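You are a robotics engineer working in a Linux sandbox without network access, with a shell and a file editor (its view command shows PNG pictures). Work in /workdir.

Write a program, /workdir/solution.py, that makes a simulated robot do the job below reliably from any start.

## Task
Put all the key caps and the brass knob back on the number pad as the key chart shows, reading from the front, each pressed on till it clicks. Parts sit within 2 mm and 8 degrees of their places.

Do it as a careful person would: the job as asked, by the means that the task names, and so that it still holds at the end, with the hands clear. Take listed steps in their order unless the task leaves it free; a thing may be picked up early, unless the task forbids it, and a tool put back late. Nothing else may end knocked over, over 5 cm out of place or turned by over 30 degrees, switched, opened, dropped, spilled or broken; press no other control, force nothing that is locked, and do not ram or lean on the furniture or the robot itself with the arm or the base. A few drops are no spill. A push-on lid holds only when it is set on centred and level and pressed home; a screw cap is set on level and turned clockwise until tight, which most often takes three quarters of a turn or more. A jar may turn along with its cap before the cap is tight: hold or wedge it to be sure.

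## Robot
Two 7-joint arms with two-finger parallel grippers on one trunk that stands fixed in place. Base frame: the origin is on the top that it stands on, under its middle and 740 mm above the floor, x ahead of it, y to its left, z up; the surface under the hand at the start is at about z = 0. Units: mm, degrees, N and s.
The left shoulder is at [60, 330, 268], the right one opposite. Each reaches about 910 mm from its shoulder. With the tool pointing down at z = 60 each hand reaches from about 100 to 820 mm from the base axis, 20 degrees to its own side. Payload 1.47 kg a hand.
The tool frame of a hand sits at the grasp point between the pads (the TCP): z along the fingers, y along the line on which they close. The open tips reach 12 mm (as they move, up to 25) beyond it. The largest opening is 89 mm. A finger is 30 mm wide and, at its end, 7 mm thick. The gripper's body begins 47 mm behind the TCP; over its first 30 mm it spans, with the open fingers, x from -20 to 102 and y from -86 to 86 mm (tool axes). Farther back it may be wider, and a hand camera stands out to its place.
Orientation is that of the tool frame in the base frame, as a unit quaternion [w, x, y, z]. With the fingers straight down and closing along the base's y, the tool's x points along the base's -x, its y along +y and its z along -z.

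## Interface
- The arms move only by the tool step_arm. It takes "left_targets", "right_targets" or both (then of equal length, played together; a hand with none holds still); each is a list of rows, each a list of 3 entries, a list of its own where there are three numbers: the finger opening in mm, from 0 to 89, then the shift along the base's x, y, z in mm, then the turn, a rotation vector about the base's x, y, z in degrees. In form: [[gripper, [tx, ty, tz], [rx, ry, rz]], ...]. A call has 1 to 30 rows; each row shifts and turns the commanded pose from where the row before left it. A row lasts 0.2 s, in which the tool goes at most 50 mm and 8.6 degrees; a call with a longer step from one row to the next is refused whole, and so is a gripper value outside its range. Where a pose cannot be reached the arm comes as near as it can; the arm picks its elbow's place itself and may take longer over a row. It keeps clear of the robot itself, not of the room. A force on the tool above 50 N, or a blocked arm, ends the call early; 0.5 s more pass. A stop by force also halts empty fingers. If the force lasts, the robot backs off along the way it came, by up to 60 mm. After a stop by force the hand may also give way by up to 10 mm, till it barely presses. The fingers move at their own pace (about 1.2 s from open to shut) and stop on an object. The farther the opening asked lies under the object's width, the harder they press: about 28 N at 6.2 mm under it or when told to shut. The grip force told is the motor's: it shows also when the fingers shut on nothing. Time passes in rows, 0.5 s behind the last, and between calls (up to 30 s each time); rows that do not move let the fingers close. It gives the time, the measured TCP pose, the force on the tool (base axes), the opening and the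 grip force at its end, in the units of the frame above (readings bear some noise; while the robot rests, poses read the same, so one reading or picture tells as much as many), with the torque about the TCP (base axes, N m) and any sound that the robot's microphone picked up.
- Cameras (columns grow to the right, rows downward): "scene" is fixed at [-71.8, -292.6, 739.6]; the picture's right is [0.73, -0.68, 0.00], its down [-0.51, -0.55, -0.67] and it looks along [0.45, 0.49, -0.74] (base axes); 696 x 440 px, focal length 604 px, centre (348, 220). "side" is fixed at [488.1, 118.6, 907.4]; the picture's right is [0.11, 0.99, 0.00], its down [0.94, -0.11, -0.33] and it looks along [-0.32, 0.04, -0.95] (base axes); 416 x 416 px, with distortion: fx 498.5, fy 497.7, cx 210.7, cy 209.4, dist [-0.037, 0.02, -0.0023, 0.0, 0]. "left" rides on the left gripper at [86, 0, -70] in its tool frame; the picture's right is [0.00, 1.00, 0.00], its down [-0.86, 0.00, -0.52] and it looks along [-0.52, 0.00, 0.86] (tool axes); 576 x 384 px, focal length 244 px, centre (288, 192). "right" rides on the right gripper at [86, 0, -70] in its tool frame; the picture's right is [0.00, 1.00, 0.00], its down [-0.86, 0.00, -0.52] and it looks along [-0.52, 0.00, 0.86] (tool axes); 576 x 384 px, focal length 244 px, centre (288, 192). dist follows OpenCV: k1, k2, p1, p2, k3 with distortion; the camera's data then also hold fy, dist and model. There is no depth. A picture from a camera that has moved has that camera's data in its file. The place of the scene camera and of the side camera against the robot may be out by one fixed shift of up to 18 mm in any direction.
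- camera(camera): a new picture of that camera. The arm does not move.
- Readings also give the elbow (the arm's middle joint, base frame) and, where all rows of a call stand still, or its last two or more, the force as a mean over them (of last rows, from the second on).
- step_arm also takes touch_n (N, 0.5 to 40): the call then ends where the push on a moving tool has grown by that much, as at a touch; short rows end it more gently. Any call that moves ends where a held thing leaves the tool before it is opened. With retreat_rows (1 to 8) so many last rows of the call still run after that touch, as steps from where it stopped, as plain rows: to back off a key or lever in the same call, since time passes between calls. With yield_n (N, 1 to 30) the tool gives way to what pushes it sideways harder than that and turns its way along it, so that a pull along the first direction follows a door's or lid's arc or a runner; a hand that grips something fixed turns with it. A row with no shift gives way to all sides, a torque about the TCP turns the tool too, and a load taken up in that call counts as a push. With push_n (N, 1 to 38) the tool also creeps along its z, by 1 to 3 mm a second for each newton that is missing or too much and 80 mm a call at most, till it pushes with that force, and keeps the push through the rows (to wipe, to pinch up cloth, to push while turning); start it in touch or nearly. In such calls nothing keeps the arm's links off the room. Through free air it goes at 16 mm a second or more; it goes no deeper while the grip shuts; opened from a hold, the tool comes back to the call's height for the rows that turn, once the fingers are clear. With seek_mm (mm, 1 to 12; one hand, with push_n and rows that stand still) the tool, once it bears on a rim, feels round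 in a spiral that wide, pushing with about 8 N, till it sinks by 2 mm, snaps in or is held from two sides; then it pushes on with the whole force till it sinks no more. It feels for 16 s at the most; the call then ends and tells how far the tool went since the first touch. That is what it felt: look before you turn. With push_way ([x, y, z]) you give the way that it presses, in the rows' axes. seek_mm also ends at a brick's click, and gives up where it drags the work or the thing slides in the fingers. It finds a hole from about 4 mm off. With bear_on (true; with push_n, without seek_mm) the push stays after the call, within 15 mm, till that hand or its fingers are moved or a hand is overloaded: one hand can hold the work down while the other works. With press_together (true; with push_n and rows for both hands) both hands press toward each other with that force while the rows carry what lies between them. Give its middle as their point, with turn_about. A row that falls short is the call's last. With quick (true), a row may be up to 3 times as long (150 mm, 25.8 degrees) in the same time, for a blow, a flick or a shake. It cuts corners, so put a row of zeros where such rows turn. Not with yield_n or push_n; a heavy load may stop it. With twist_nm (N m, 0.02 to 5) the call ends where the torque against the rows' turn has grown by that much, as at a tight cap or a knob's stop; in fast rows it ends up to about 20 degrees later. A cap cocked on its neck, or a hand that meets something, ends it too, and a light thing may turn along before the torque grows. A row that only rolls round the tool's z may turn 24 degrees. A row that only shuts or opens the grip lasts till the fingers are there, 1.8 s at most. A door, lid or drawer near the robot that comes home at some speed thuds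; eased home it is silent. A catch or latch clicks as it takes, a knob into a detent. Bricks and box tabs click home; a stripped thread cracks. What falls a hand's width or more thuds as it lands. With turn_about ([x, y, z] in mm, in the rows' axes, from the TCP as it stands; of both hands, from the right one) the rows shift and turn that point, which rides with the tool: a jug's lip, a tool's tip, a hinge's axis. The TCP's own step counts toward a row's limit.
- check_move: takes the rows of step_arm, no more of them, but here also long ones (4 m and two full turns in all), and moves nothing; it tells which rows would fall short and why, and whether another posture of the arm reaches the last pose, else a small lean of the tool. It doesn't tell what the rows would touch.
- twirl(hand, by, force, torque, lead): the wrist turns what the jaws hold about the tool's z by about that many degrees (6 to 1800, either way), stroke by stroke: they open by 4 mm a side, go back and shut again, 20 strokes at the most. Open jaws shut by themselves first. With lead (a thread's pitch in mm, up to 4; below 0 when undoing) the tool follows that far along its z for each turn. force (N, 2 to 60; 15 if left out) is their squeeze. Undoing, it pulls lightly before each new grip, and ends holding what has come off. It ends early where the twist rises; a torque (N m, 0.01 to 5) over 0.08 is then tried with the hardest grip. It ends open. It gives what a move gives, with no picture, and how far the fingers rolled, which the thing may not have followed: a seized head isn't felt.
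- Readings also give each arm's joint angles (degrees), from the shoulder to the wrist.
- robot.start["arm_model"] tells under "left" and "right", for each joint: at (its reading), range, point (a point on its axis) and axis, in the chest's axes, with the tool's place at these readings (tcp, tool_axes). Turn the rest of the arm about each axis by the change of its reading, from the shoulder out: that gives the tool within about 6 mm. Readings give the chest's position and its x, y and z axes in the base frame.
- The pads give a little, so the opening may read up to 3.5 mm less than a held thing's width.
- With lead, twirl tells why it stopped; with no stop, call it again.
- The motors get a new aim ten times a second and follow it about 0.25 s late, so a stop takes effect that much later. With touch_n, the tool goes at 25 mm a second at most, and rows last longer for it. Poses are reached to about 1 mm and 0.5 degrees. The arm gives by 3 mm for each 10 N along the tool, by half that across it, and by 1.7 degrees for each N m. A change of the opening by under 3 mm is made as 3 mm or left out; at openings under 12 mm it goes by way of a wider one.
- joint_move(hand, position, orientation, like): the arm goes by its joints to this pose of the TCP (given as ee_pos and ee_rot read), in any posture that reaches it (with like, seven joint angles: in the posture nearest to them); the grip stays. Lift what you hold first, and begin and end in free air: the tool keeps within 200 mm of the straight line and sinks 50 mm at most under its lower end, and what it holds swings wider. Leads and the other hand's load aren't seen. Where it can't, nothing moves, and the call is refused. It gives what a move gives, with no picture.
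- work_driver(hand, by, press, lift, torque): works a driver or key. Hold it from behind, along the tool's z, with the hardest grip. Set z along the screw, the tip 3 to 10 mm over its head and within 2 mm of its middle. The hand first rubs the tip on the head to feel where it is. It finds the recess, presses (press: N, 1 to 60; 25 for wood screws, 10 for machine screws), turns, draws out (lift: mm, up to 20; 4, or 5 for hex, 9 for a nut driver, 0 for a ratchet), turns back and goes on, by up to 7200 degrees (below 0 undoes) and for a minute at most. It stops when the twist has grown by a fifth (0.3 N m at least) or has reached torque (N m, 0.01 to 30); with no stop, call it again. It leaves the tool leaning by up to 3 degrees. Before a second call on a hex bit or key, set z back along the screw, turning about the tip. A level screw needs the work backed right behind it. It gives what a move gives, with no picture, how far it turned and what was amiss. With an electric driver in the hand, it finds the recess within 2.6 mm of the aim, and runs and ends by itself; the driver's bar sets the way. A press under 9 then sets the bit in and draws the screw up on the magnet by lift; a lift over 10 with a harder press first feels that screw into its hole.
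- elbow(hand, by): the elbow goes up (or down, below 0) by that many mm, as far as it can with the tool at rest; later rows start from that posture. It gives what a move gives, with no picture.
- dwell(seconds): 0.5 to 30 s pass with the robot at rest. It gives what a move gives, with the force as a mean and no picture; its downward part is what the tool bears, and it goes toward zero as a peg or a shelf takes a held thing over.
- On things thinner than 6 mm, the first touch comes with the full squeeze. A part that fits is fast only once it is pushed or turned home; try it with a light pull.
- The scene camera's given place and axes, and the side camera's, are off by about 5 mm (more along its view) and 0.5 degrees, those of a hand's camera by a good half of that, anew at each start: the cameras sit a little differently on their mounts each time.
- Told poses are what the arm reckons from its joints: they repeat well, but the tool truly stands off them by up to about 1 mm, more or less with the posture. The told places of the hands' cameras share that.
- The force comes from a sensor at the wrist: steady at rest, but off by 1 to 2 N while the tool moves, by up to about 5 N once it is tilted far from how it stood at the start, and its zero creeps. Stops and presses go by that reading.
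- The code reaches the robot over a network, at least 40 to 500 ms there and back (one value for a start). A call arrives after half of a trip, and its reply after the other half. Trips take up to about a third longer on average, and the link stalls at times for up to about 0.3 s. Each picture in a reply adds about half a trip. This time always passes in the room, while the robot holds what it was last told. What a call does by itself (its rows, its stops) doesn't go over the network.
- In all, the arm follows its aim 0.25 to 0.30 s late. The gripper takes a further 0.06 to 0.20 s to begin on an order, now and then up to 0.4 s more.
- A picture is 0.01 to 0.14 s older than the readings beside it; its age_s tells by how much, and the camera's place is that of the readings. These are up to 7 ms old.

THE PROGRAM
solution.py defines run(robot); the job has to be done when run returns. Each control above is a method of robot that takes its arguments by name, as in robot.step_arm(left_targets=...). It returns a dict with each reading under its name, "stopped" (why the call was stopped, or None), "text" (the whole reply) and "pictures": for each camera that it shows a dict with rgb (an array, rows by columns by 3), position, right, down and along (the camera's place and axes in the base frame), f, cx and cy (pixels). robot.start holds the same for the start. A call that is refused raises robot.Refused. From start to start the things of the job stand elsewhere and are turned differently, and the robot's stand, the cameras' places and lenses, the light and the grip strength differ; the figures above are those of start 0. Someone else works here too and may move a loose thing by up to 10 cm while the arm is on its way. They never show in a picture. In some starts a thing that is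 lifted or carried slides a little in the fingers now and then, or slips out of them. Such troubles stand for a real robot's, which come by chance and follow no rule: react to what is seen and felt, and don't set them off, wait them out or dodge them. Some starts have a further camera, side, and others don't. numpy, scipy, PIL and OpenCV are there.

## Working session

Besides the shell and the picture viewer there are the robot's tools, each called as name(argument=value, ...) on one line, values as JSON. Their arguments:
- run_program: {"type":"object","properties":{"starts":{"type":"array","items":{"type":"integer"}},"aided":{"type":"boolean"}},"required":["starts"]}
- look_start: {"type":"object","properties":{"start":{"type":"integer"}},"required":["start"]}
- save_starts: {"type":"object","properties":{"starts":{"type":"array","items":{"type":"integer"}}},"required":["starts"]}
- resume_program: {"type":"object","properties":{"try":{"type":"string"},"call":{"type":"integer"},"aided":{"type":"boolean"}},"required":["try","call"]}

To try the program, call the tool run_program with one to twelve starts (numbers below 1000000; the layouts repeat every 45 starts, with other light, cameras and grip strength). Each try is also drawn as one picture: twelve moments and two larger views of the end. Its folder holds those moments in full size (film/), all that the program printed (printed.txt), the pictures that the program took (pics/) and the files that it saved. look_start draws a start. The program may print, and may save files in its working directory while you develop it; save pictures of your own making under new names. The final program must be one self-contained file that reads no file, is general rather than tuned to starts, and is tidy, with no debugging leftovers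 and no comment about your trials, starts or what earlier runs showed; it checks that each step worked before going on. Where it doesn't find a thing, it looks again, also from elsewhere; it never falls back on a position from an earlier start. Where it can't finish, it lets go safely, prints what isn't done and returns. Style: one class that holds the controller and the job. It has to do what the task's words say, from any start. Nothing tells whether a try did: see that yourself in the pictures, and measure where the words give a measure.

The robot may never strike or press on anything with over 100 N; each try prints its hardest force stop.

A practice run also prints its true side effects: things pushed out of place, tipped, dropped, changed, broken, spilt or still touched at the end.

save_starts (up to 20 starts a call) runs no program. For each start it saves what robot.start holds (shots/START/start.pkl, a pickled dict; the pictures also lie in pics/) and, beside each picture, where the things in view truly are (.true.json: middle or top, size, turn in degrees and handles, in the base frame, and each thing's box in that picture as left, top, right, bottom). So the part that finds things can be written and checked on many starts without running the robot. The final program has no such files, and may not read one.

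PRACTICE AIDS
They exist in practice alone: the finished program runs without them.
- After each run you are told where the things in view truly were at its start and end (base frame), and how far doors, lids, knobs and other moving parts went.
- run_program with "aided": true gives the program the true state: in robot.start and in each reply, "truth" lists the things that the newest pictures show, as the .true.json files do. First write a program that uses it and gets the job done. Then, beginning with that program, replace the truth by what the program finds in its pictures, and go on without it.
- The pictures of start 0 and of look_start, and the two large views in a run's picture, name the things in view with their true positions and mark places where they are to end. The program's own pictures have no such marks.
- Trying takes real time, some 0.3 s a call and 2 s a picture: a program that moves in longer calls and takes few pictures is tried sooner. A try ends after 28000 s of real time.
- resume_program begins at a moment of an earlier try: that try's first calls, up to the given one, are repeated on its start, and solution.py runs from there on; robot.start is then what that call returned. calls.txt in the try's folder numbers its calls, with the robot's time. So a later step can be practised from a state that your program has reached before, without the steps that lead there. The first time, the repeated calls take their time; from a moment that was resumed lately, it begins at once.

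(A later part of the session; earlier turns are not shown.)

```bash
cd /workdir && sed -n 420,900p dev/job.py
```

```text
        return self.position[2]

    def sink_to(self, height):
        """Lowers the tool till it reads near the height; the joints move in jumps of a millimetre."""
        for _ in range(4):
            miss = height - self.position[2]
            if abs(miss) < 0.62:
                break
            self.approach(self.aim + miss * UP, step=1.0)

    def swing_to(self, posture, position=None, rotation=None):
        """Moves by the joints, in shorter stages where a long one is refused. Tells whether the arm went there."""
        if position is None:
            position, rotation = (part[0] for part in self.forward(posture[None])[:2])
        quaternion = np.roll(Rotation.from_matrix(rotation).as_quat(), 1)
        try:
            self.state = self.robot.joint_move(hand="left", position=position.tolist(),
                                               orientation=quaternion.tolist(), like=posture.tolist())
        except self.robot.Refused:
            long = np.abs(posture - self.joints).max() > 14
            return long and self.swing_to((posture + self.joints) / 2) and self.swing_to(posture, position, rotation)
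        self.aim, self.aim_rot = position, rotation
        if self.state["stopped"]:
            self.aim, self.aim_rot = self.position, self.rotation
            raise Setback(self.state["stopped"])
        return True

    def rise(self, height=TRAVEL_Z):
        if self.position[2] < height - 8:
            self.slide(np.r_[self.aim[:2], height])

    def try_travel(self, position, rotation, posture):
        """Goes through free air to a tool pose in the given posture. Tells whether there was a way."""
        self.rise()
        for berth in (22, 36, 12) if posture is not None else ():
            stages, longest = [self.joints], STAGE_LADEN if self.holds_something() else STAGE
            for via in self.route(posture, berth):
                stages.extend(np.linspace(stages[-1], via, 2 + int(self.way_length(stages[-1], via) // longest))[1:])
            if len(stages) > 1 and all(map(self.swing_to, stages[1:-1])) and self.swing_to(posture, position, rotation):
                return True
        return False

    def travel(self, position, rotation, posture):
        if not self.try_travel(position, rotation, posture):
            raise Setback("there is no clear way for the arm")

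    def park_right_arm(self):
        here = np.array(self.state["right_ee_pos"])
        lift = np.array([0, 0, max(0.0, 340 - here[2])])
        across = np.r_[np.array([340, -340]) - here[:2], 0]
        opening = self.state["right_opening"]
        rows = [[opening, (lift / 3).tolist(), [0, 0, 0]]] * 3 + [[opening, (across / 15).tolist(), [0, 0, 0]]] * 15
        self.state = self.robot.step_arm(right_targets=rows)
        self.walls.append((np.array([0.0, -1.0, 0.0]), -self.state["right_ee_pos"][1] - 90))

    # ---------------------------------------------------------------- pictures

    def view_of(self, picture, mount):
        """A picture with its camera, shifted and turned on its mount."""
        axes = np.array([picture["right"], picture["down"], picture["along"]])
        rgb = picture["rgb"] / self.tint
        return {"rgb": rgb, "grey": rgb.mean(2), "f": picture["f"],
                "centre": np.array([picture["cx"], picture["cy"]]),
                "position": picture["position"] + mount[:3] @ axes,
                "axes": Rotation.from_rotvec(mount[3:], degrees=True).as_matrix() @ axes}

    def snapshot(self):
        self.state = {**self.state, **self.robot.camera(camera="left")}
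        self.clicks += "snap" in self.state["text"]
        return self.state["pictures"]["left"]

    def look(self):
        return self.view_of(self.snapshot(), self.mount)

    def face(self, spot, yaws=range(0, 360, 45), beyond=28):
        """Brings the empty hand's camera over a spot on the desk. Tells whether there was room for that."""
        for height in (TRAVEL_Z, 150.0, 210.0):
            options = []
            for yaw in yaws:
                position = np.r_[spot + beyond * heading(yaw), height]
                cost, posture = self.plan(facing(yaw), position)
                options.append((cost, position, facing(yaw), posture))
            for cost, *pose in sorted(options, key=lambda option: option[0])[:2]:
                if cost < 3 and self.try_travel(*pose):
                    if self.opening:
                        self.slide(opening=0, rest=2)
                    return True
        return False

    # ---------------------------------------------------------------- the room

    def mat_outlines(self, view):
        """The green mats' outlines on the desk."""
        red, green, blue = cv2.split(cv2.GaussianBlur(view["rgb"], (0, 0), 1))
        teal = (green > 1.22 * red + 3) & (blue > red + 0.25 * (green - red)) & (green > blue)
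        teal = cv2.morphologyEx(teal.astype(np.uint8), cv2.MORPH_OPEN, np.ones((3, 3)))
        outlines = []
        for contour in cv2.findContours(teal, cv2.RETR_EXTERNAL, cv2.CHAIN_APPROX_NONE)[0]:
            hull = cv2.convexHull(unproject(view, contour[:, 0] + 0.5, MAT_TOP)[:, :2].astype(np.float32))[:, 0]
            if len(contour) > 40 and 3000 < cv2.contourArea(hull) < 36000:
                outlines.append(hull)
        return outlines

    def edge_beyond(self, view, points, yaw, overhang, reach):
        """The nearest long straight edge on the desk beyond the points: its normal and its offset."""
        image = np.log(cv2.GaussianBlur(view["rgb"], (0, 0), 0.8) + 8)
        edges = []
        for angle in yaw + np.arange(-20, 21):
            normal, along = heading(angle), heading(angle + 90)
            offsets = (points @ normal).max() + np.arange(0, reach, 2.0)
            span = np.linspace((points @ along).min() - overhang, (points @ along).max() + overhang, 80)
            grid = offsets[:, None, None] * normal + span[:, None] * along
            strip = sample(view, image, np.dstack([grid, np.zeros(grid.shape[:2])]))
            steps = strip[4:] - strip[:-4]
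            visible = np.isfinite(steps[..., 0]).sum(1) > 20
            contrast = np.zeros(len(steps))
            contrast[visible] = np.linalg.norm(np.nanmedian(steps[visible], 1), axis=1)
            peaks = np.nonzero((contrast[1:-1] >= contrast[:-2]) & (contrast[1:-1] > contrast[2:]))[0] + 1
            edges += [(contrast[i], 2 * i, normal, offsets[i + 2]) for i in peaks if contrast[i] > 0.15]
        if not edges:
            return heading(yaw), (points @ heading(yaw)).max() + 25
        clear = min(0.45, 0.5 * max(edge[0] for edge in edges))
        nearest = min(edge[1] for edge in edges if edge[0] > clear)
        return max((edge for edge in edges if edge[1] < nearest + 16), key=lambda edge: edge[0])[2:]

    def read_room(self):
        """Finds the two mats, the wall beside them and the key chart that leans behind them. Tells whether they show."""
        view = self.view_of(self.overview, self.mount)
        mats = sorted(self.mat_outlines(view), key=lambda outline: -outline[:, 1].mean())
        if len(mats) < 2:
            return False
        self.mats = mats[:2]
        wall, wall_offset = self.edge_beyond(view, mats[0], 90, 40, 200)
        ahead = np.degrees(np.arctan2(wall[1], wall[0])) - 90
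        chart, chart_offset = self.edge_beyond(view, np.vstack(self.mats), ahead, -30, 150)
        self.ahead = ahead
        self.walls[1:] = [(np.r_[wall, 0], wall_offset - 10), (np.r_[0.866 * chart, -0.5], 0.866 * (chart_offset - 5))]
        return True

    def find_mats(self):
        """Reads the room from where the hand starts or, failing that, from farther back."""
        for _ in range(4):
            if self.read_room():
                return
            self.approach(self.aim + (-25, -25, 15))
            self.overview = self.snapshot()
        raise Setback("the mats were not found")

    def widen_mats(self, view):
        """Adds what the view shows of the mats to their outlines."""
        for outline in self.mat_outlines(view):
            for index, mat in enumerate(self.mats):
                joined = cv2.convexHull(np.vstack([mat, outline]))[:, 0]
                if cv2.contourArea(joined) < 36000 and cv2.intersectConvexConvex(mat, outline)[0] > 500:
                    self.mats[index] = joined

    def read_tint(self, view):
        """Takes the light's colour from the grey desk around the mats."""
        rims = []
        for mat in self.mats:
            corners = cv2.boxPoints(cv2.minAreaRect(mat))
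            rim = np.linspace(corners, np.roll(corners, 1, 0), 25).reshape(-1, 2)
            rims.append(rim + 0.12 * (rim - corners.mean(0)))
        rims = np.array(rims)
        colours = sample(view, view["rgb"], np.dstack([rims, np.zeros(rims.shape[:2])])).reshape(-1, 3)
        colours = colours[colours.mean(1) > 30]
        self.tint *= np.median(colours / colours.mean(1, keepdims=True), 0)

    # ---------------------------------------------------------------- finding the parts

    def read_legends(self):
        ink = np.frombuffer(zlib.decompress(base64.b64decode(LEGENDS)), np.uint8).reshape(-1, 35) / np.float32(7)
        ends = np.cumsum([80 if name == "plus" else 35 for name in CHART])
        self.legends = dict(zip(CHART, np.split(ink, ends[:-1])))

    def pattern(self, name, scale, blur, margin):
        """How a cap's top looks from above, with so many mm around it."""
        key = name, scale, blur, margin
        if key not in self.patterns:
            face, ink, around = {"enter": (1, 0.6, 0.75)}.get(name, (0.3, 1, 0.3) if name in DARK_CAPS else (1, 0.15, 0.65))
            image = np.full((440, 440), around, np.float32)
            width, height = (round(5 * mm) for mm in TOPS[name])
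            image[220 - height:220 + height, 220 - width:220 + width] = face
            legend = cv2.resize(self.legends[name], None, fx=4, fy=4, interpolation=cv2.INTER_CUBIC)
            image[220 - len(legend) // 2:220 + len(legend) // 2, 150:290] += legend * (ink - face)
            image = cv2.GaussianBlur(image, (0, 0), 10 * blur)
            size = [round((mm + 2 * margin) * scale) for mm in TOPS[name]]
            shrink = np.c_[np.eye(2), np.zeros(2)] * scale / 10
            shrink[:, 2] = (np.array(size) - 1) / 2 - 219.5 * scale / 10
            self.patterns[key] = cv2.warpAffine(image, shrink, size)
        return self.patterns[key]

    def match(self, view, image, pattern, scale, centre, yaw, reach, compare=correlate):
        """The best place for a pattern within reach of centre: its likeness and the place."""
        size = (np.array(pattern.shape[::-1]) + 2 * round(reach * scale)) / scale
        scores = compare(top_view(view, image, centre, yaw, size, scale), pattern)
        row, column = np.unravel_index(scores.argmax(), scores.shape)
        right, down = np.array([summit(scores[row], column), summit(scores[:, column], row)]) - round(reach * scale)
        return scores.max(), centre + np.r_[right * heading(yaw) - down * heading(yaw + 90), 0] / scale

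    def fit_cap(self, view, name, centre, yaw, reach=2.0, play=9):
        """Lays a cap's legend on the picture near a guess: likeness, middle of the top, yaw."""
        blur = max((0.25, 0.55, 0.9), key=lambda blur: self.match(
            view, view["grey"], self.pattern(name, 4, blur, -0.9), 4, centre, yaw, reach)[0])
        if play:
            rim = self.pattern(name, 4, blur, 0.8 if name in ("enter", "dot", "zero") else -0.4)
            scores = [self.match(view, view["grey"], rim, 4, centre, yaw + by, reach)[0] for by in range(-play, play + 1, 3)]
            yaw = yaw - play + 3 * summit(scores, int(np.argmax(scores)))
        if name == "enter":
            return (*self.fit_shaded(view, name, centre, yaw, reach), yaw)
        return (*self.match(view, view["grey"], self.pattern(name, 4, blur, -0.9), 4, centre, yaw, reach), yaw)

    def fit_shaded(self, view, name, centre, yaw, reach):
        """Lays a cap's legend on a shaded part of the picture: likeness, middle of the top."""
        patterns = [self.pattern(name, 4, blur, -0.9) for blur in (0.25, 0.55, 0.9)]
        if name in ("zero", "enter"):
            row, column = np.array(patterns[0].shape) // 2 - 26
            patterns = [pattern[row:row + 52, column:column + 52] for pattern in patterns]
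        fits = (self.match(view, view["grey"], pattern, 4, centre, yaw, reach, correlate_shaded) for pattern in patterns)
        return max(fits, key=lambda fit: fit[0])

    def fit_knob(self, view, centre, reach):
        """Lays the far rim of the knob's top on the picture near a guess: likeness, middle of the top, yaw."""
        away = centre[:2] - view["position"][:2]
        yaw = np.degrees(np.arctan2(away[1], away[0]))
        red, green, blue = cv2.split(view["rgb"])
        brass = np.clip(np.minimum(red, 1.4 * green) - 1.25 * blue, 0, None) / (view["grey"] + 60)
        rows, columns = np.mgrid[-49.5:50, -9.5:50] / 4
        rim = 1 / (1 + np.exp((np.hypot(rows, columns) - TOPS[KNOB][0] / 2) / 0.35))
        ahead = np.r_[5 * heading(yaw), -KNOB_CHAMFER]
        score, place = self.match(view, brass, rim.astype(np.float32), 4, centre + ahead, yaw, reach)
        return score, place - ahead, 0.0

    def looks_like(self, view, name, centre, yaw):
        patch = top_view(view, view["rgb"], centre, yaw, np.subtract(TOPS[name], 3), 1)
        return has_colour(np.median(patch, (0, 1), keepdims=True), name).all()

    def legend_guesses(self, view, centre, size):
        """Rough places and turns of whatever resembles a legend in a square around centre."""
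        scale, guesses = 1.5, []
        rgb = cv2.GaussianBlur(view["rgb"], (0, 0), 0.6)
        for yaw in range(0, 90, 10):
            plan = top_view(view, rgb, centre, yaw, (size, size), scale)
            colours, plan = cv2.blur(plan, (15, 15)), plan.mean(2)
            for name in set(CHART) - {"enter"}:
                likely = has_colour(colours, name)
                for quarter in range(4):
                    pattern = np.rot90(self.pattern(name, scale, 0.7, 1.2 if name == "dot" else 0), quarter)
                    scores, (top, left) = correlate(plan, pattern), np.array(pattern.shape) // 2
                    scores *= likely[top:top + scores.shape[0], left:left + scores.shape[1]]
                    _, score, _, corner = cv2.minMaxLoc(scores)
                    right, down = (corner + np.array(pattern.shape[::-1]) / 2 - len(plan) / 2) / scale
                    place = centre + np.r_[right * heading(yaw) - down * heading(yaw + 90), 0]
                    guesses.append((score, name, place, yaw + 90 * quarter))
        kept = []
        for score, name, place, yaw in sorted(guesses, key=lambda guess: -guess[0]):
            near = [guess for guess in kept if np.linalg.norm(guess[1] - place) < 6]
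            known = any(other == name and abs(wrap(yaw - angle)) < 25 for other, _, angle in near)
            if score > 0.55 and len(near) < 6 and not known:
                kept.append((name, place, yaw))
        return kept

    def blobs(self, view, name, centre, size):
        """Middles and long axes of the things of a part's colour and about its size in a square around centre."""
        plan = top_view(view, cv2.GaussianBlur(view["rgb"], (0, 0), 0.7), centre, 0, (size, size), 2)
        mask = has_colour(plan, name).astype(np.uint8)
        blobs = []
        for contour in cv2.findContours(cv2.morphologyEx(mask, cv2.MORPH_OPEN, np.ones((7, 7))),
                                        cv2.RETR_EXTERNAL, cv2.CHAIN_APPROX_SIMPLE)[0]:
            moments = cv2.moments(contour)
            if 0.45 < moments["m00"] / 4 / np.prod(TOPS[name]) < 3:
                right, down = (np.array([moments["m10"], moments["m01"]]) / moments["m00"] + 0.5 - len(mask) / 2) / 2
                axis = -np.degrees(np.arctan2(2 * moments["mu11"], moments["mu20"] - moments["mu02"])) / 2
                blobs.append((centre + (right, -down, 0), axis))
        return blobs

    def parts_in(self, view, spot, size):
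        """The upright parts in a square around a spot on the desk, by name: likeness, middle of the top, yaw."""
        centre = np.r_[spot, CAP_TOP]
        fits = [(*self.fit_cap(view, name, place, yaw), name) for name, place, yaw in self.legend_guesses(view, centre, size)]
        for place, axis in self.blobs(view, "enter", centre - 6.3 * UP, size):
            fits += [(*self.fit_cap(view, "enter", place + 6.3 * UP, axis + side, 2.8, 15), "enter") for side in (-90, 90)]
        for place, _ in self.blobs(view, KNOB, np.r_[spot, KNOB_TOP], size):
            fits.append((*self.fit_knob(view, place, 7), KNOB))
        parts = {}
        for score, place, yaw, name in sorted(fits, key=lambda fit: -fit[0]):
            clear = in_sight(view, place, 22)
            taken = any(np.linalg.norm(place - other) < 14 for _, other, _ in parts.values())
            if score > LIKENESS[name] and clear and not taken and name not in parts and self.looks_like(view, name, place, yaw):
                parts[name] = score, place, yaw
        return parts

    # ---------------------------------------------------------------- parts that have fallen

    def solid(self, name):
        """A part's shape about its middle, with its legend and its socket as shades."""
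        height = self.height_of(name)
        if name == KNOB:
            ring, levels = heading(np.arange(0, 360, 22.5)).T / 2, [(20.2, 0), (20.2, height - 1.5), (17.5, height)]
        else:
            ring, foot = np.array([(1, 1), (-1, 1), (-1, -1), (1, -1)]) / 2, np.add(TOPS[name], SKIRT)
            levels = [(foot, 0), (foot, 5.5), (TOPS[name], height)]
        corners = np.vstack([np.c_[ring * size, np.full(len(ring), level - height / 2)] for size, level in levels])
        hull = ConvexHull(corners)
        planes, face_of = np.unique(hull.equations.round(3) + 0.0, axis=0, return_inverse=True)
        face_of = face_of.ravel()
        pairs = np.array([(a, b) for a, near in enumerate(hull.neighbors) for b in near if face_of[a] < face_of[b]])
        edges = corners[[np.intersect1d(*hull.simplices[pair]) for pair in pairs]]
        points = []
        for axis, pitch in enumerate((3, 3, 1.7)):
            spans = [np.linspace(1.8 - half, half - 1.8, round(2 * half / pitch) - 1) for half in corners.max(0)]
            spans[axis] = corners[:, axis].max() * np.array([-1, 1])
            points.extend(np.stack(np.meshgrid(*spans), -1).reshape(-1, 3))
        beyond = points @ planes[:, :3].T / -planes[:, 3]
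        points, faces = points / beyond.max(1, keepdims=True), beyond.argmax(1)
        top, under = planes[faces, 2] > 0.99, planes[faces, 2] < -0.99
        shades = np.ones(len(points))
        shades[under] = np.interp(np.linalg.norm(points[under, :2], 2 if name == KNOB else 6, 1), (1.5, 3.6), (0.4, 1))
        if name != KNOB:
            legend = self.pattern(name, 4, 0.7, 1)
            shades[top] = legend[tuple(np.int32(np.divide(legend.shape, 2) + points[top, 1::-1] * (-4, 4)).T)]
        return Solid(corners, planes[:, :3], edges, face_of[pairs], points, faces, shades, 0.5 if name == KNOB else 1.0)

    def with_cues(self, view, name):
        """Adds to a view its edges as doubled directions, soft and sharp, and where its colour is not the part's.

        Where a bare stem is hidden by the part's colour, that speaks for the part.
        """
        rgb = cv2.GaussianBlur(view["rgb"], (0, 0), 0.7)
        image = np.log(rgb + 10) / 8
        edges = np.sum((cv2.Sobel(image, -1, 1, 0) + 1j * cv2.Sobel(image, -1, 0, 1)) ** 2, 2)
        edges /= cv2.dilate(np.abs(edges), np.ones((5, 5))) + 0.03 ** 2
        edges = np.dstack([edges.real, edges.imag])
        foreign = ~has_colour(rgb, name)
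        if name in DARK_CAPS:
            foreign |= cv2.medianBlur(np.uint8(view["grey"].clip(0, 255)), 9) > 1.2 * np.percentile(view["grey"], 70)
        elif name != "enter":
            foreign &= (rgb * self.tint).max(2) < 245
        foreign = np.float32(foreign)
        for key in set(CHART) - self.seated:
            column, row = np.int32(project(view, self.on_pad(SEATS[key], STEM_TOP - 1))).tolist()
            if not cv2.getRectSubPix(foreign, (7, 7), (column, row)).any():
                cv2.circle(foreign, (column, row), 7, -1.0, cv2.FILLED)
        return dict(view, edges=(2 * cv2.GaussianBlur(edges, (0, 0), 1.8), edges), foreign=foreign)

    def solid_likeness(self, view, solid, centres, turns, sharp):
        """How well the picture agrees with the solid in each pose, by its edges, its colour and its markings."""
        lens = np.r_[np.c_[view["f"] * np.eye(2), view["centre"] - 0.5], [UP]] @ view["axes"]
        cameras = np.float32(np.dstack([lens @ turns, (centres - view["position"]) @ lens.T])).transpose(1, 0, 2)

        def pixels(points):
            seen = cameras @ np.float32(np.c_[points, np.ones(len(points))].T)
            return seen[:2] / seen[2]

        def read(image, places):
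            return cv2.remap(image, *places, cv2.INTER_LINEAR, borderMode=cv2.BORDER_REPLICATE)

        eye = np.einsum("ni,nij->nj", view["position"] - centres, turns)
        aspect = np.float32(eye / np.linalg.norm(eye, axis=1, keepdims=True) @ solid.normals.T - 0.05)
        starts = pixels(solid.edges[:, 0])
        across, down = runs = pixels(solid.edges[:, 1]) - starts
        lengths = np.hypot(across, down) + 1e-3
        edges = np.mean([read(view["edges"][sharp], starts + part * runs) for part in (0.12, 0.37, 0.63, 0.88)], 0)
        support = (edges[..., 0] * (down ** 2 - across ** 2) - edges[..., 1] * 2 * across * down) / lengths ** 2
        shown = (aspect[:, solid.sides] > 0).sum(2)
        creases = (shown == 2) & (np.prod(solid.normals[solid.sides], 1).sum(1) < 0.5)
        outline = np.average(support, 1, lengths * ((shown == 1) + 0.5 * creases))
        gaps = np.average(np.maximum(0, 0.25 - support), 1, lengths * (shown == 1))

        points, faces, shades = (part[::1 if sharp else 5] for part in (solid.points, solid.faces, solid.shades))
        shares = np.float32(faces[:, None] == np.arange(len(solid.normals)))
        shares /= np.maximum(shares.sum(0), 1)
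        places = pixels(points)
        grey = read(view["grey"], places) + 15
        grey, shades = grey / (grey @ shares)[:, faces], shades / (shades @ shares)[faces]
        faults = read(view["foreign"], places) + solid.matte * (1.5 * np.abs(grey - shades) - 0.75 * np.abs(shades - 1))
        weights = np.maximum(aspect, 0) * np.maximum(turns[:, 2] @ solid.normals.T, 0.3)
        return outline - 1.5 * gaps - np.average(faults, 1, weights[:, faces])

    def fit_solid(self, views, name, spot, reach):
        """The pose of a part, however it lies around a spot, that agrees best with several views: likeness, middle, axes."""
        solid, views, random = self.solid(name), [self.with_cues(view, name) for view in views], self.random
        half = solid.corners.max(0)
        probes = np.vstack([np.zeros(3), solid.corners, np.diag(half), -np.diag(half)])
        flips = CUBE_TURNS[np.abs(np.abs(CUBE_TURNS @ half) - half).max(1) < 1]
        grid = spot + np.mgrid[-reach:reach:2, -reach:reach:2].reshape(2, -1).T
        floor = cv2.erode(self.relief(grid, name).reshape(reach, reach), np.ones((2, 2)))

        def likeness(centres, turns, sharp):
            total, count = np.zeros((2, len(centres)))
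            for view in views:
                seen = np.nonzero(in_sight(view, centres, 26))[0]
                for batch in np.split(seen, range(4000, len(seen), 4000)) if len(seen) else []:
                    total[batch] += self.solid_likeness(view, solid, centres[batch], turns[batch], sharp)
                count[seen] += 1
            points = centres[:, None] + probes @ turns.transpose(0, 2, 1)
            under = floor[tuple(np.int32((points[..., :2] - grid[0] + 1) // 2).clip(0, reach - 1).T)].T
            sunk = np.maximum(0, under - points[..., 2] - 0.5)
            possible = (count > 1) & (sunk[:, 0] < 2) & (np.abs(centres[:, :2] - spot).max(1) < reach)
            return np.where(possible, total / (count + 0.15) - 0.1 * sunk.mean(1), -np.inf)

        cells = np.vstack([np.c_[grid, floor.ravel() + height] for height in (6, 8, 10, 12, 18)])
        votes, doubts = np.zeros((2, len(cells)))
        for view in views:
            seen = in_sight(view, cells, 26)
            column, row = np.int32(project(view, cells[seen])).T
            votes[seen] += 1
            doubts[seen] += cv2.blur(view["foreign"], (13, 13))[row, column]
        cells = np.repeat(cells, (votes > 1) * ((doubts < 0.17 * votes) + 6 * (doubts < -0.1 * votes)), 0)
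        if not len(cells):
            return -np.inf, None, None
        count = min(80000, 40 * len(cells))
        centres = random.choice(cells, count)
        angles = random.normal(0, (100, 0.4, 0.4), (count, 3))
        angles[count // 3:, 1:] = 0
        turns = Rotation.from_euler("ZYX", angles).as_matrix() @ random.choice(CUBE_TURNS, count)
        scores = likeness(centres, turns, False)
        for kept, spread in zip((600, 300, 150, 80, 40, 30, 20, 12, 8, 8, 8), np.geomspace(1.5, 0.2, 11)):
            ranks = np.argsort(-scores)
            kinds = np.c_[centres[ranks, :2] // 5, np.round(turns[ranks, :, 2])]
            best = ranks[np.sort(np.unique(kinds, axis=0, return_index=True)[1])][:kept]
            spreads = np.tile(np.linspace(0, 1.3 * spread, max(12, 2000 // kept)), len(best))
            parents = np.repeat(best, len(spreads) // len(best))
            noise = random.normal(0, 1, (2, len(parents), 3)) * spreads[:, None]
            centres, turns = centres[parents] + noise[0], Rotation.from_rotvec(noise[1] / 10).as_matrix() @ turns[parents]
            flipped = (random.random(len(parents)) < 0.25) & (spreads > 0)
            turns[flipped] = turns[flipped] @ random.choice(flips, flipped.sum())
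            scores = likeness(centres, turns, kept < 100)
        return scores.max(), centres[scores.argmax()], turns[scores.argmax()]

    def relief(self, spots, besides):
        """How high the known things, but for one part, stand at spots on the desk."""
        blocks = [(self.on_pad((x, y), top), self.pad[3], half) for x, y, *half, top in PAD_BLOCKS]
        shapes = [np.c_[mat, np.full(len(mat), MAT_TOP)] for mat in self.mats]
        for corners in shapes + [corners for name, corners in self.fallen.items() if name != besides]:
            middle, size, yaw = cv2.minAreaRect(np.float32(corners[:, :2]))
            blocks.append((np.r_[middle, corners[:, 2].max()], yaw, np.divide(size, 2)))
        tops = {name: (place, yaw) for name, (_, place, yaw) in self.loose.items() if name != besides}
        tops.update({name: (self.on_pad(self.seat_of(name), SEATED_TOP), self.pad[3] - 90) for name in self.seated})
        blocks += [(place, yaw, np.add(TOPS[name], 2) / 2) for name, (place, yaw) in tops.items()]
        return np.max([top[2] * (np.abs((spots - top[:2]) @ turn("z", yaw)[:2, :2]) < half).all(-1)
                       for top, yaw, half in blocks], 0)

    # ---------------------------------------------------------------- the pad

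    def red_spots(self, view):
        """Pixel centres of the switches' red stems."""
        red, green, blue = cv2.split(cv2.GaussianBlur(view["rgb"], (0, 0), 0.6))
        redness = red - np.maximum(green, blue)
        mask = (redness > 12) & (green < 0.62 * red) & (green - blue < 0.3 * redness)
        count, labels, boxes, _ = cv2.connectedComponentsWithStats(mask.astype(np.uint8))
        spots = []
        for label, (x, y, width, height, area) in enumerate(boxes):
            if 5 < area < 500 and x > 2 and y > 2:
                patch = redness[y - 2:y + height + 2, x - 2:x + width + 2]
                weights = np.clip((patch / np.percentile(redness[labels == label], 90) - 0.25) / 0.3, 0, 1)
                moments = cv2.moments(weights)
                spots.append(np.array([moments["m10"], moments["m01"]]) / moments["m00"] + (x - 1.5, y - 1.5))
        return np.reshape(spots, (-1, 2))

    def on_pad(self, places, height, pad=None):
        """Room coordinates of places on the pad, which is given as x, y, rise and yaw."""
        pad = self.pad if pad is None else pad
        places = np.array(places, float)
        points = np.concatenate([places, np.broadcast_to(height, places.shape[:-1])[..., None]], -1)
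        return points @ turn("z", pad[3]).T + pad[:3]

    def match_stems(self, view):
        """The pad's pose from the pattern of its bare stems, or None."""
        spots = unproject(view, self.red_spots(view), STEM_MIDDLE)[:, :2]
        seats = np.array(list(SEATS.values()))
        best, pose = 11, None
        for yaw in self.ahead + np.arange(-45, 46, 2) if len(spots) else []:
            origins = spots[:, None] - seats @ turn("z", yaw)[:2, :2].T
            origins = origins.reshape(-1, 2)
            votes = np.maximum(0, 1 - np.sum((origins[:, None] - origins) ** 2, 2) / 36).sum(1)
            if votes.max() > best:
                best, pose = votes.max(), np.r_[origins[votes.argmax()], 0, yaw]
        return pose

    def find_pad(self):
```

```bash
cd /workdir && sed -n 900,1200p dev/job.py
```

```text
    def find_pad(self):
        middle = np.mean([outline.mean(0) for outline in self.mats], 0)
        for offset in [(0, 0), (50, 0), (-50, 0), (0, 50), (0, -50)]:
            if self.face(middle + offset):
                self.pad = self.match_stems(self.look())
                if self.pad is not None:
                    return
        raise Setback("the number pad was not found")

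    def calibrate(self):
        """Finds how the camera sits on the hand, from a touch on a stem and views of the stems."""
        seats = np.array(list(SEATS.values()))
        middle = self.on_pad(SEATS["five"], STEM_TOP)
        sights, rises = [], []
        for yaw in self.pad[3] + np.array([0, 90, 180, 270]):
            high, low = np.r_[middle[:2], 150], np.r_[middle[:2] + 25 * heading(yaw), 72]
            cost, posture = self.plan(facing(yaw), high, low, middle + 24 * UP)
            if cost > 3:
                continue
            self.travel(high, facing(yaw), posture)
            pictures = [self.snapshot()]
            self.slide(low)
            pictures.append(self.snapshot())
            self.approach(middle + 30 * UP)
            rises.append(self.feel_down(12) - tip_reach(0) - STEM_TOP)
            self.rise()
            for picture in pictures:
                view = self.view_of(picture, self.mount)
                spots, pad = self.red_spots(view), self.match_stems(view)
                if pad is not None:
                    stems = self.on_pad(seats, STEM_MIDDLE, pad)
                    gaps = np.linalg.norm(unproject(view, spots, STEM_MIDDLE)[:, None] - stems, axis=2)
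                    near = gaps.min(1) < 6
                    sights.append((picture, spots[near], seats[gaps.argmin(1)[near]]))
        if len(rises) < 2 or len(sights) < 3:
            raise Setback("the pad could not be measured")
        rise = np.median(rises)

        def misfit(guess):
            pad = np.r_[guess[6:8], rise, guess[8]]
            return np.concatenate([(project(self.view_of(picture, guess[:6]), self.on_pad(places, STEM_MIDDLE, pad)) - spots).ravel()
                                   for picture, spots, places in sights] + [guess[:3] / 5, guess[3:6] * 2])

        fit = least_squares(misfit, np.r_[self.mount, self.pad[[0, 1, 3]]], loss="soft_l1", f_scale=0.5)
        self.mount, self.pad = fit.x[:6], np.r_[fit.x[6:8], rise, fit.x[8]]
        self.read_room()
        for picture, _, _ in sights:
            self.widen_mats(self.view_of(picture, self.mount))
        self.read_tint(self.view_of(sights[0][0], self.mount))
        print("   calib", np.round(fit.x, 2), np.round(rises, 2), np.sqrt(np.mean(fit.fun ** 2)).round(2), [len(s[1]) for s in sights])

    def measure_pad(self, view):
        """Takes note of where the pad stands now, from the bare stems and the seated caps' legends."""
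        sights = []
        spots = self.red_spots(view)
        for name, seat in SEATS.items():
            height = SEATED_TOP if name in self.seated else STEM_MIDDLE
            expected = self.on_pad(seat, height)
            column, row = project(view, expected)
            if not 22 < row < 185:
                continue
            if name in self.seated:
                score, place, _ = self.fit_cap(view, name, expected, self.pad[3] - 90, 5.0, 0)
                if score > LIKENESS[name]:
                    sights.append((seat, height, project(view, place), 1.0))
            elif len(spots):
                gaps = np.linalg.norm(unproject(view, spots, expected[2]) - expected, axis=1)
                shaded = any(np.linalg.norm(self.seat_of(other) - seat) < 31 for other in self.seated)
                if gaps.min() < 5:
                    sights.append((seat, height, spots[gaps.argmin()], 0.5 if shaded else 1.0))
        if len(sights) < 6:
            raise Setback("the pad is not seen where it was")
        seats, heights, pixels, weights = (np.array(part) for part in zip(*sights))

        def misfit(pad):
            misses = (project(view, self.on_pad(seats, heights, pad)) - pixels) * weights[:, None]
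            return np.r_[misses.ravel(), (pad[2] - self.pad[2]) * 0.5]

        fit = least_squares(misfit, self.pad, loss="soft_l1", f_scale=0.4)
        print("   pad", len(sights), np.round(fit.x - self.pad, 2), np.sqrt(np.mean(fit.fun ** 2)).round(2))
        self.pad[[0, 1, 3]] = fit.x[[0, 1, 3]]

    # ---------------------------------------------------------------- searching

    def off_mats(self, spot):
        """How far a spot lies outside the mats."""
        return -max(cv2.pointPolygonTest(mat, tuple(spot), True) for mat in self.mats)

    def spots_round_mats(self, margin):
        """A grid of spots on the mats and so many mm around them, on this side of the walls."""
        grid = self.pad[:2] + np.mgrid[-300:301:12, -420:421:12].reshape(2, -1).T
        grid = grid[np.all([grid @ normal[:2] < offset + 10 for normal, offset in self.walls], 0)]
        return grid[[self.off_mats(spot) < margin for spot in grid]]

    def note_parts(self, view, spot, size):
        """Takes note of the loose parts that the picture shows around a spot."""
        for name, (score, place, yaw) in self.parts_in(view, spot, size).items():
            on_pad = (np.abs((place - self.pad[:3]) @ turn("z", self.pad[3]))[:2] < (80, 55)).all()
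            if name in self.seated or on_pad:
                continue
            if self.off_mats(place[:2]) > 5:
                place = unproject(view, project(view, place[None]), place[2] - MAT_TOP)[0]
            rivals = [other for other, (_, there, _) in self.loose.items() if np.linalg.norm(there - place) < 14]
            if size < 100 or all(self.loose[other][0] < score for other in rivals + [name] if other in self.loose):
                for other in rivals:
                    del self.loose[other]
                self.loose[name], self.last_seen[name] = (score, place, yaw), place

    def survey(self):
        """Looks over the mats till all parts are seen."""
        grid = self.spots_round_mats(12)
        points = np.c_[grid, np.full(len(grid), CAP_TOP)]
        unseen = np.ones(len(grid), bool)
        nearness = np.maximum(0, 1 - np.sum((grid[:, None] - grid) ** 2, 2) / 90 ** 2)
        while unseen.any() and len(self.loose) < len(ORDER):
            spot = grid[(nearness @ unseen).argmax()]
            away = np.linalg.norm(grid - spot, axis=1)
            shown = away < 0
            if self.face(spot):
                view = self.look()
                self.note_parts(view, spot, 250)
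                shown = in_sight(view, points, 36) & (away < 110)
            unseen[shown if unseen[shown].any() else away < 90] = False

    def look_round(self, spot):
        """Views of a spot from all sides that the arm can reach."""
        views = []
        for yaw in self.random.uniform(0, 90) + np.arange(0, 360, 90):
            if self.face(spot, (yaw, yaw - 25, yaw + 25), beyond=8):
                views.append(self.look())
                self.note_parts(views[-1], spot, 250)
        return views

    def seek(self, name):
        """Looks for a part, upright or fallen, ever farther from where it was last. Gives its middle and axes, or None."""
        self.loose = {other: (0.0, place, yaw) for other, (_, place, yaw) in self.loose.items() if other != name}
        self.fallen.pop(name, None)
        near, enough = self.last_seen.get(name, self.pad)[:2], 0.12 if name == KNOB else 0.2
        spots = [near] + sorted(self.spots_round_mats(100), key=lambda spot: np.linalg.norm(spot - near) + self.off_mats(spot))
        while spots:
            spot = spots[0]
            spots = [other for other in spots if np.linalg.norm(other - spot) > 115]
            score, centre, axes = self.fit_solid(self.look_round(spot), name, spot, 110)
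            if score > enough - 0.08 and np.linalg.norm(centre[:2] - spot) > (35 if score > 0.35 else 12):
                score, centre, axes = self.fit_solid(self.look_round(centre[:2]), name, centre[:2], 24)
            print("  ", name, "sought", spot.round(), round(score, 2), score > 0 and (centre.round(1).tolist(), axes[:, 2].round(2).tolist()), name in self.loose)
            if name in self.loose:
                _, place, yaw = self.loose[name]
                if score < enough or axes[2, 2] > 0.985 or np.linalg.norm(centre[:2] - place[:2]) > 12:
                    return place - self.height_of(name) / 2 * UP, turn("z", yaw)
                del self.loose[name]
            if score > enough:
                self.last_seen[name], self.fallen[name] = centre, centre + self.solid(name).corners @ axes.T
                return centre, axes
        return None

    # ---------------------------------------------------------------- choosing a grip

    def height_of(self, name):
        return KNOB_HEIGHT if name == KNOB else CAP_HEIGHT

    def seat_of(self, name):
        return SHAFT if name == KNOB else SEATS[name]

    def top_in_grip(self, name, turned):
        """The top's length along the fingers' width, and its width between them."""
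        return TOPS[name][::-1] if turned % 180 else TOPS[name]

    def lowest_tips(self, name, spot, rotation, opening):
        """How low the middle between the fingertips can go at a spot before a finger meets anything but the part."""
        x, y, z = np.mgrid[-16:17:4, -3:15:3.5, -40:1:4].reshape(3, -1)
        finger = np.c_[x, y + opening / 2, z][(y < 8) | (z < -18)]
        fingers = np.vstack([finger, finger * (1, -1, 1)]) @ rotation.T
        return (self.relief(spot + fingers[:, :2], name) - fingers[:, 2]).max()

    def fingers_are_free(self, name, grip):
        _, place, yaw = self.loose[name]
        yaw, width = yaw + grip.turn, self.top_in_grip(name, grip.turn)[1]
        return self.lowest_tips(name, place[:2] + grip.offset * heading(yaw), facing(yaw), width + 10) < MAT_TOP + 3

    def pick_stops(self, place, yaw, grip):
        """The tool's orientation over a part's top, and where it goes: to arrive, to look, and down at the top."""
        rotation = facing(yaw + grip.turn)
        return rotation, *(place - rotation @ (grip.offset, 0, away) for away in (90, 70, 17))

    def pad_stops(self, name, yaw):
        """The tool's orientation at the pad, and where it goes: to arrive, to look, and down at the seat."""
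        outlook = self.pad[:2] + 35 * heading(yaw)
        return facing(yaw), np.r_[outlook, TRAVEL_Z], np.r_[outlook, 80], self.on_pad(self.seat_of(name), 55)

    def choose_grip(self, name):
        """The easiest grip to take an upright part and set it on with; None if all are cramped."""
        _, place, yaw = self.loose[name]
        best, choice = 4.0, None
        for turned in range(0, 360, 30 if name == KNOB else 90):
            grips = (Grip(turned, offset, None) for offset in (0, -5, 5))
            grip = next((grip for grip in grips if self.fingers_are_free(name, grip)), None)
            if grip is None:
                continue
            slack = max(0, self.top_in_grip(name, turned)[1] - 16) / 2
            cost, posture = self.plan(*self.pick_stops(place, yaw, grip), slack=slack)
            cost += abs(grip.offset) / 16 + slack / 20 + self.failures[name, turned]
            for seat_yaw in self.pad[3] + np.array([0, 180] if name == KNOB else [turned - 90]) if cost < best else []:
                total = cost + self.plan(*self.pad_stops(name, seat_yaw), slack=slack, after=posture)[0]
                if total < best:
                    best, choice = total, grip._replace(seat_yaw=seat_yaw)
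        print("  ", name, "grip", choice and choice[:2], round(best, 2))
        return choice

    def possible_holds(self, name, centre, axes):
        """The holds on a part for which the fingers have room, each with a cost: slight, or far from setting it upright."""
        solid = self.solid(name)
        surface = np.vstack([solid.corners, solid.points]) @ axes.T
        lines = zip(axes.T, np.ptp(solid.corners, axis=0))
        if name == KNOB:
            yaws = np.arange(0, 180, 30) if abs(axes[2, 2]) > 0.95 else [np.degrees(np.arctan2(axes[0, 2], -axes[1, 2]))]
            lines = [(np.r_[heading(yaw), 0], np.ptp(solid.corners)) for yaw in yaws] + [(axes[:, 2], KNOB_HEIGHT)]
        for (line, width), side, lean in product(lines, (-90, 90), range(-20, 41, 10)):
            if abs(line[2]) > 0.62:
                continue
            yaw = np.degrees(np.arctan2(line[1], line[0])) + side
            rotation = facing(yaw, lean)
            opening = np.ptp(surface @ rotation[:, 1]) + 7
            up = axes[:, 2] @ rotation
            upright_at = np.degrees(np.arctan2(up[0], -up[2])) if abs(up[1]) < 0.7 else lean
            last_lean = min(np.arange(-20, 46, 5), key=lambda last: abs(wrap(upright_at - last)) + abs(last) / 4)
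            tilt = abs(wrap(upright_at - last_lean)) if abs(up[1]) < 0.7 else 90
            topples = np.degrees(np.arctan2(np.ptp(solid.corners, axis=0)[:2].sum() - width, self.height_of(name)))
            cost = np.interp(tilt, (0, topples - 16, topples - 1, 172 - topples, 186 - topples), (0, 0.5, 2.5, 2.6, 5))
            cost += 3 * line[2] ** 2 + abs(lean) / 50 + opening / 50 + 2 * self.failures[name, round(yaw % 360 / 45), lean]
            options = []
            for offset in (0, -4, 4, -8, 8, -12, 12, -16, 16):
                spot = centre[:2] + offset * heading(yaw)
                tips = np.r_[spot, max(centre[2] - 1, self.lowest_tips(name, spot, rotation, opening) + 1.5)]
                x, _, z = ((centre + surface - tips) @ rotation).T
                bite = np.minimum(15 - np.abs(x), -z).max()
                if bite > 2:
                    hold = Hold(yaw, lean, tips - rotation[:, 2] * tip_reach(width), opening, width, last_lean)
                    options.append((cost + max(0, 6 - bite) ** 2 / 3 + abs(offset) / 16, hold))
            if options:
                yield min(options, key=lambda option: option[0])

    def choose_hold(self, name, centre, axes):
        """The best hold on a part that the arm can reach, and the arm's posture above it."""
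        best, choice = np.inf, None
        for cost, hold in sorted(self.possible_holds(name, centre, axes), key=lambda option: option[0]):
            if cost < best:
                stops = np.r_[hold.position[:2], TRAVEL_Z], hold.position
                strain, posture = self.plan(facing(hold.yaw, hold.lean), *stops, slack=max(0, hold.width - 20) / 2)
                if cost + strain < best:
                    best, choice = cost + strain, (hold, posture)
        print("  ", name, "hold", choice and np.round([*choice[0][:2], *choice[0][2], *choice[0][3:]]), round(best, 2))
        return choice

    # ---------------------------------------------------------------- handling a part

    def holds_something(self):
        return self.state["left_opening"] > self.opening + 3 and self.state["left_grasp_force"] > 5

    def check_hold(self, name, grip):
        if not self.holds_something() or abs(self.state["left_opening"] - self.top_in_grip(name, grip.turn)[1] - 1.5) > 3:
            raise Setback("it is not in the fingers as it should be")

    def grasp(self, name, grip):
        """Looks at the part again, feels for its top and grips it. Gives where the top is, in the tool's axes."""
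        _, expected, expected_yaw = self.loose.pop(name)
        width = self.top_in_grip(name, grip.turn)[1]
        rotation, above, outlook, low = self.pick_stops(expected, expected_yaw, grip)
        self.travel(above, rotation, self.plan(rotation, above, outlook, low)[1])
        self.slide(outlook, opening=0)
        view = self.look()
        self.note_parts(view, expected[:2], 70)
        if name not in self.loose:
            raise Setback("it is no longer where it was seen")
        _, place, yaw = self.loose[name]
        if np.linalg.norm(place - expected) > 8 or abs(wrap(yaw - expected_yaw)) > 15 or not self.fingers_are_free(name, grip):
            raise Setback("it does not lie as it was seen")
        del self.loose[name]
        rotation = facing(yaw + grip.turn)
        touch = place - rotation @ (grip.offset, 0, tip_reach(0))
        self.approach(touch + 3.5 * UP, rotation)
        top = place[2] + self.feel_down(10.5) - touch[2]
        place = unproject(view, project(view, place[None]), top)[0]
        level = place - rotation @ (grip.offset, 0, tip_reach(width))
        self.slide(np.r_[level[:2], self.aim[2] + 4.5])
        self.slide(opening=width + 10, rest=1)
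        self.sink_to(level[2] - self.height_of(name) + 5)
        self.slide(opening=width - 6, rest=2)
        print("   top", round(top, 2), "depth", round(level[2] - self.position[2], 2), "opening", self.state["left_opening"], np.round((place - self.position) @ self.rotation, 1))
        self.check_hold(name, grip)
        return (place - self.position) @ self.rotation

    def sight_held(self, view, name, grip, held, reach):
        """How clearly and where the held part's top shows, in the tool's axes, if it is no deeper in the fingers."""
        axes = self.rotation @ DOWN
        camera = view["position"] - self.position - self.rotation @ held
        local = dict(view, position=camera @ axes, axes=view["axes"] @ axes)
        if name == KNOB:
            score, shift, _ = self.fit_knob(local, np.zeros(3), reach)
        else:
            score, shift = self.fit_shaded(local, name, np.zeros(3), -grip.turn, reach)
```

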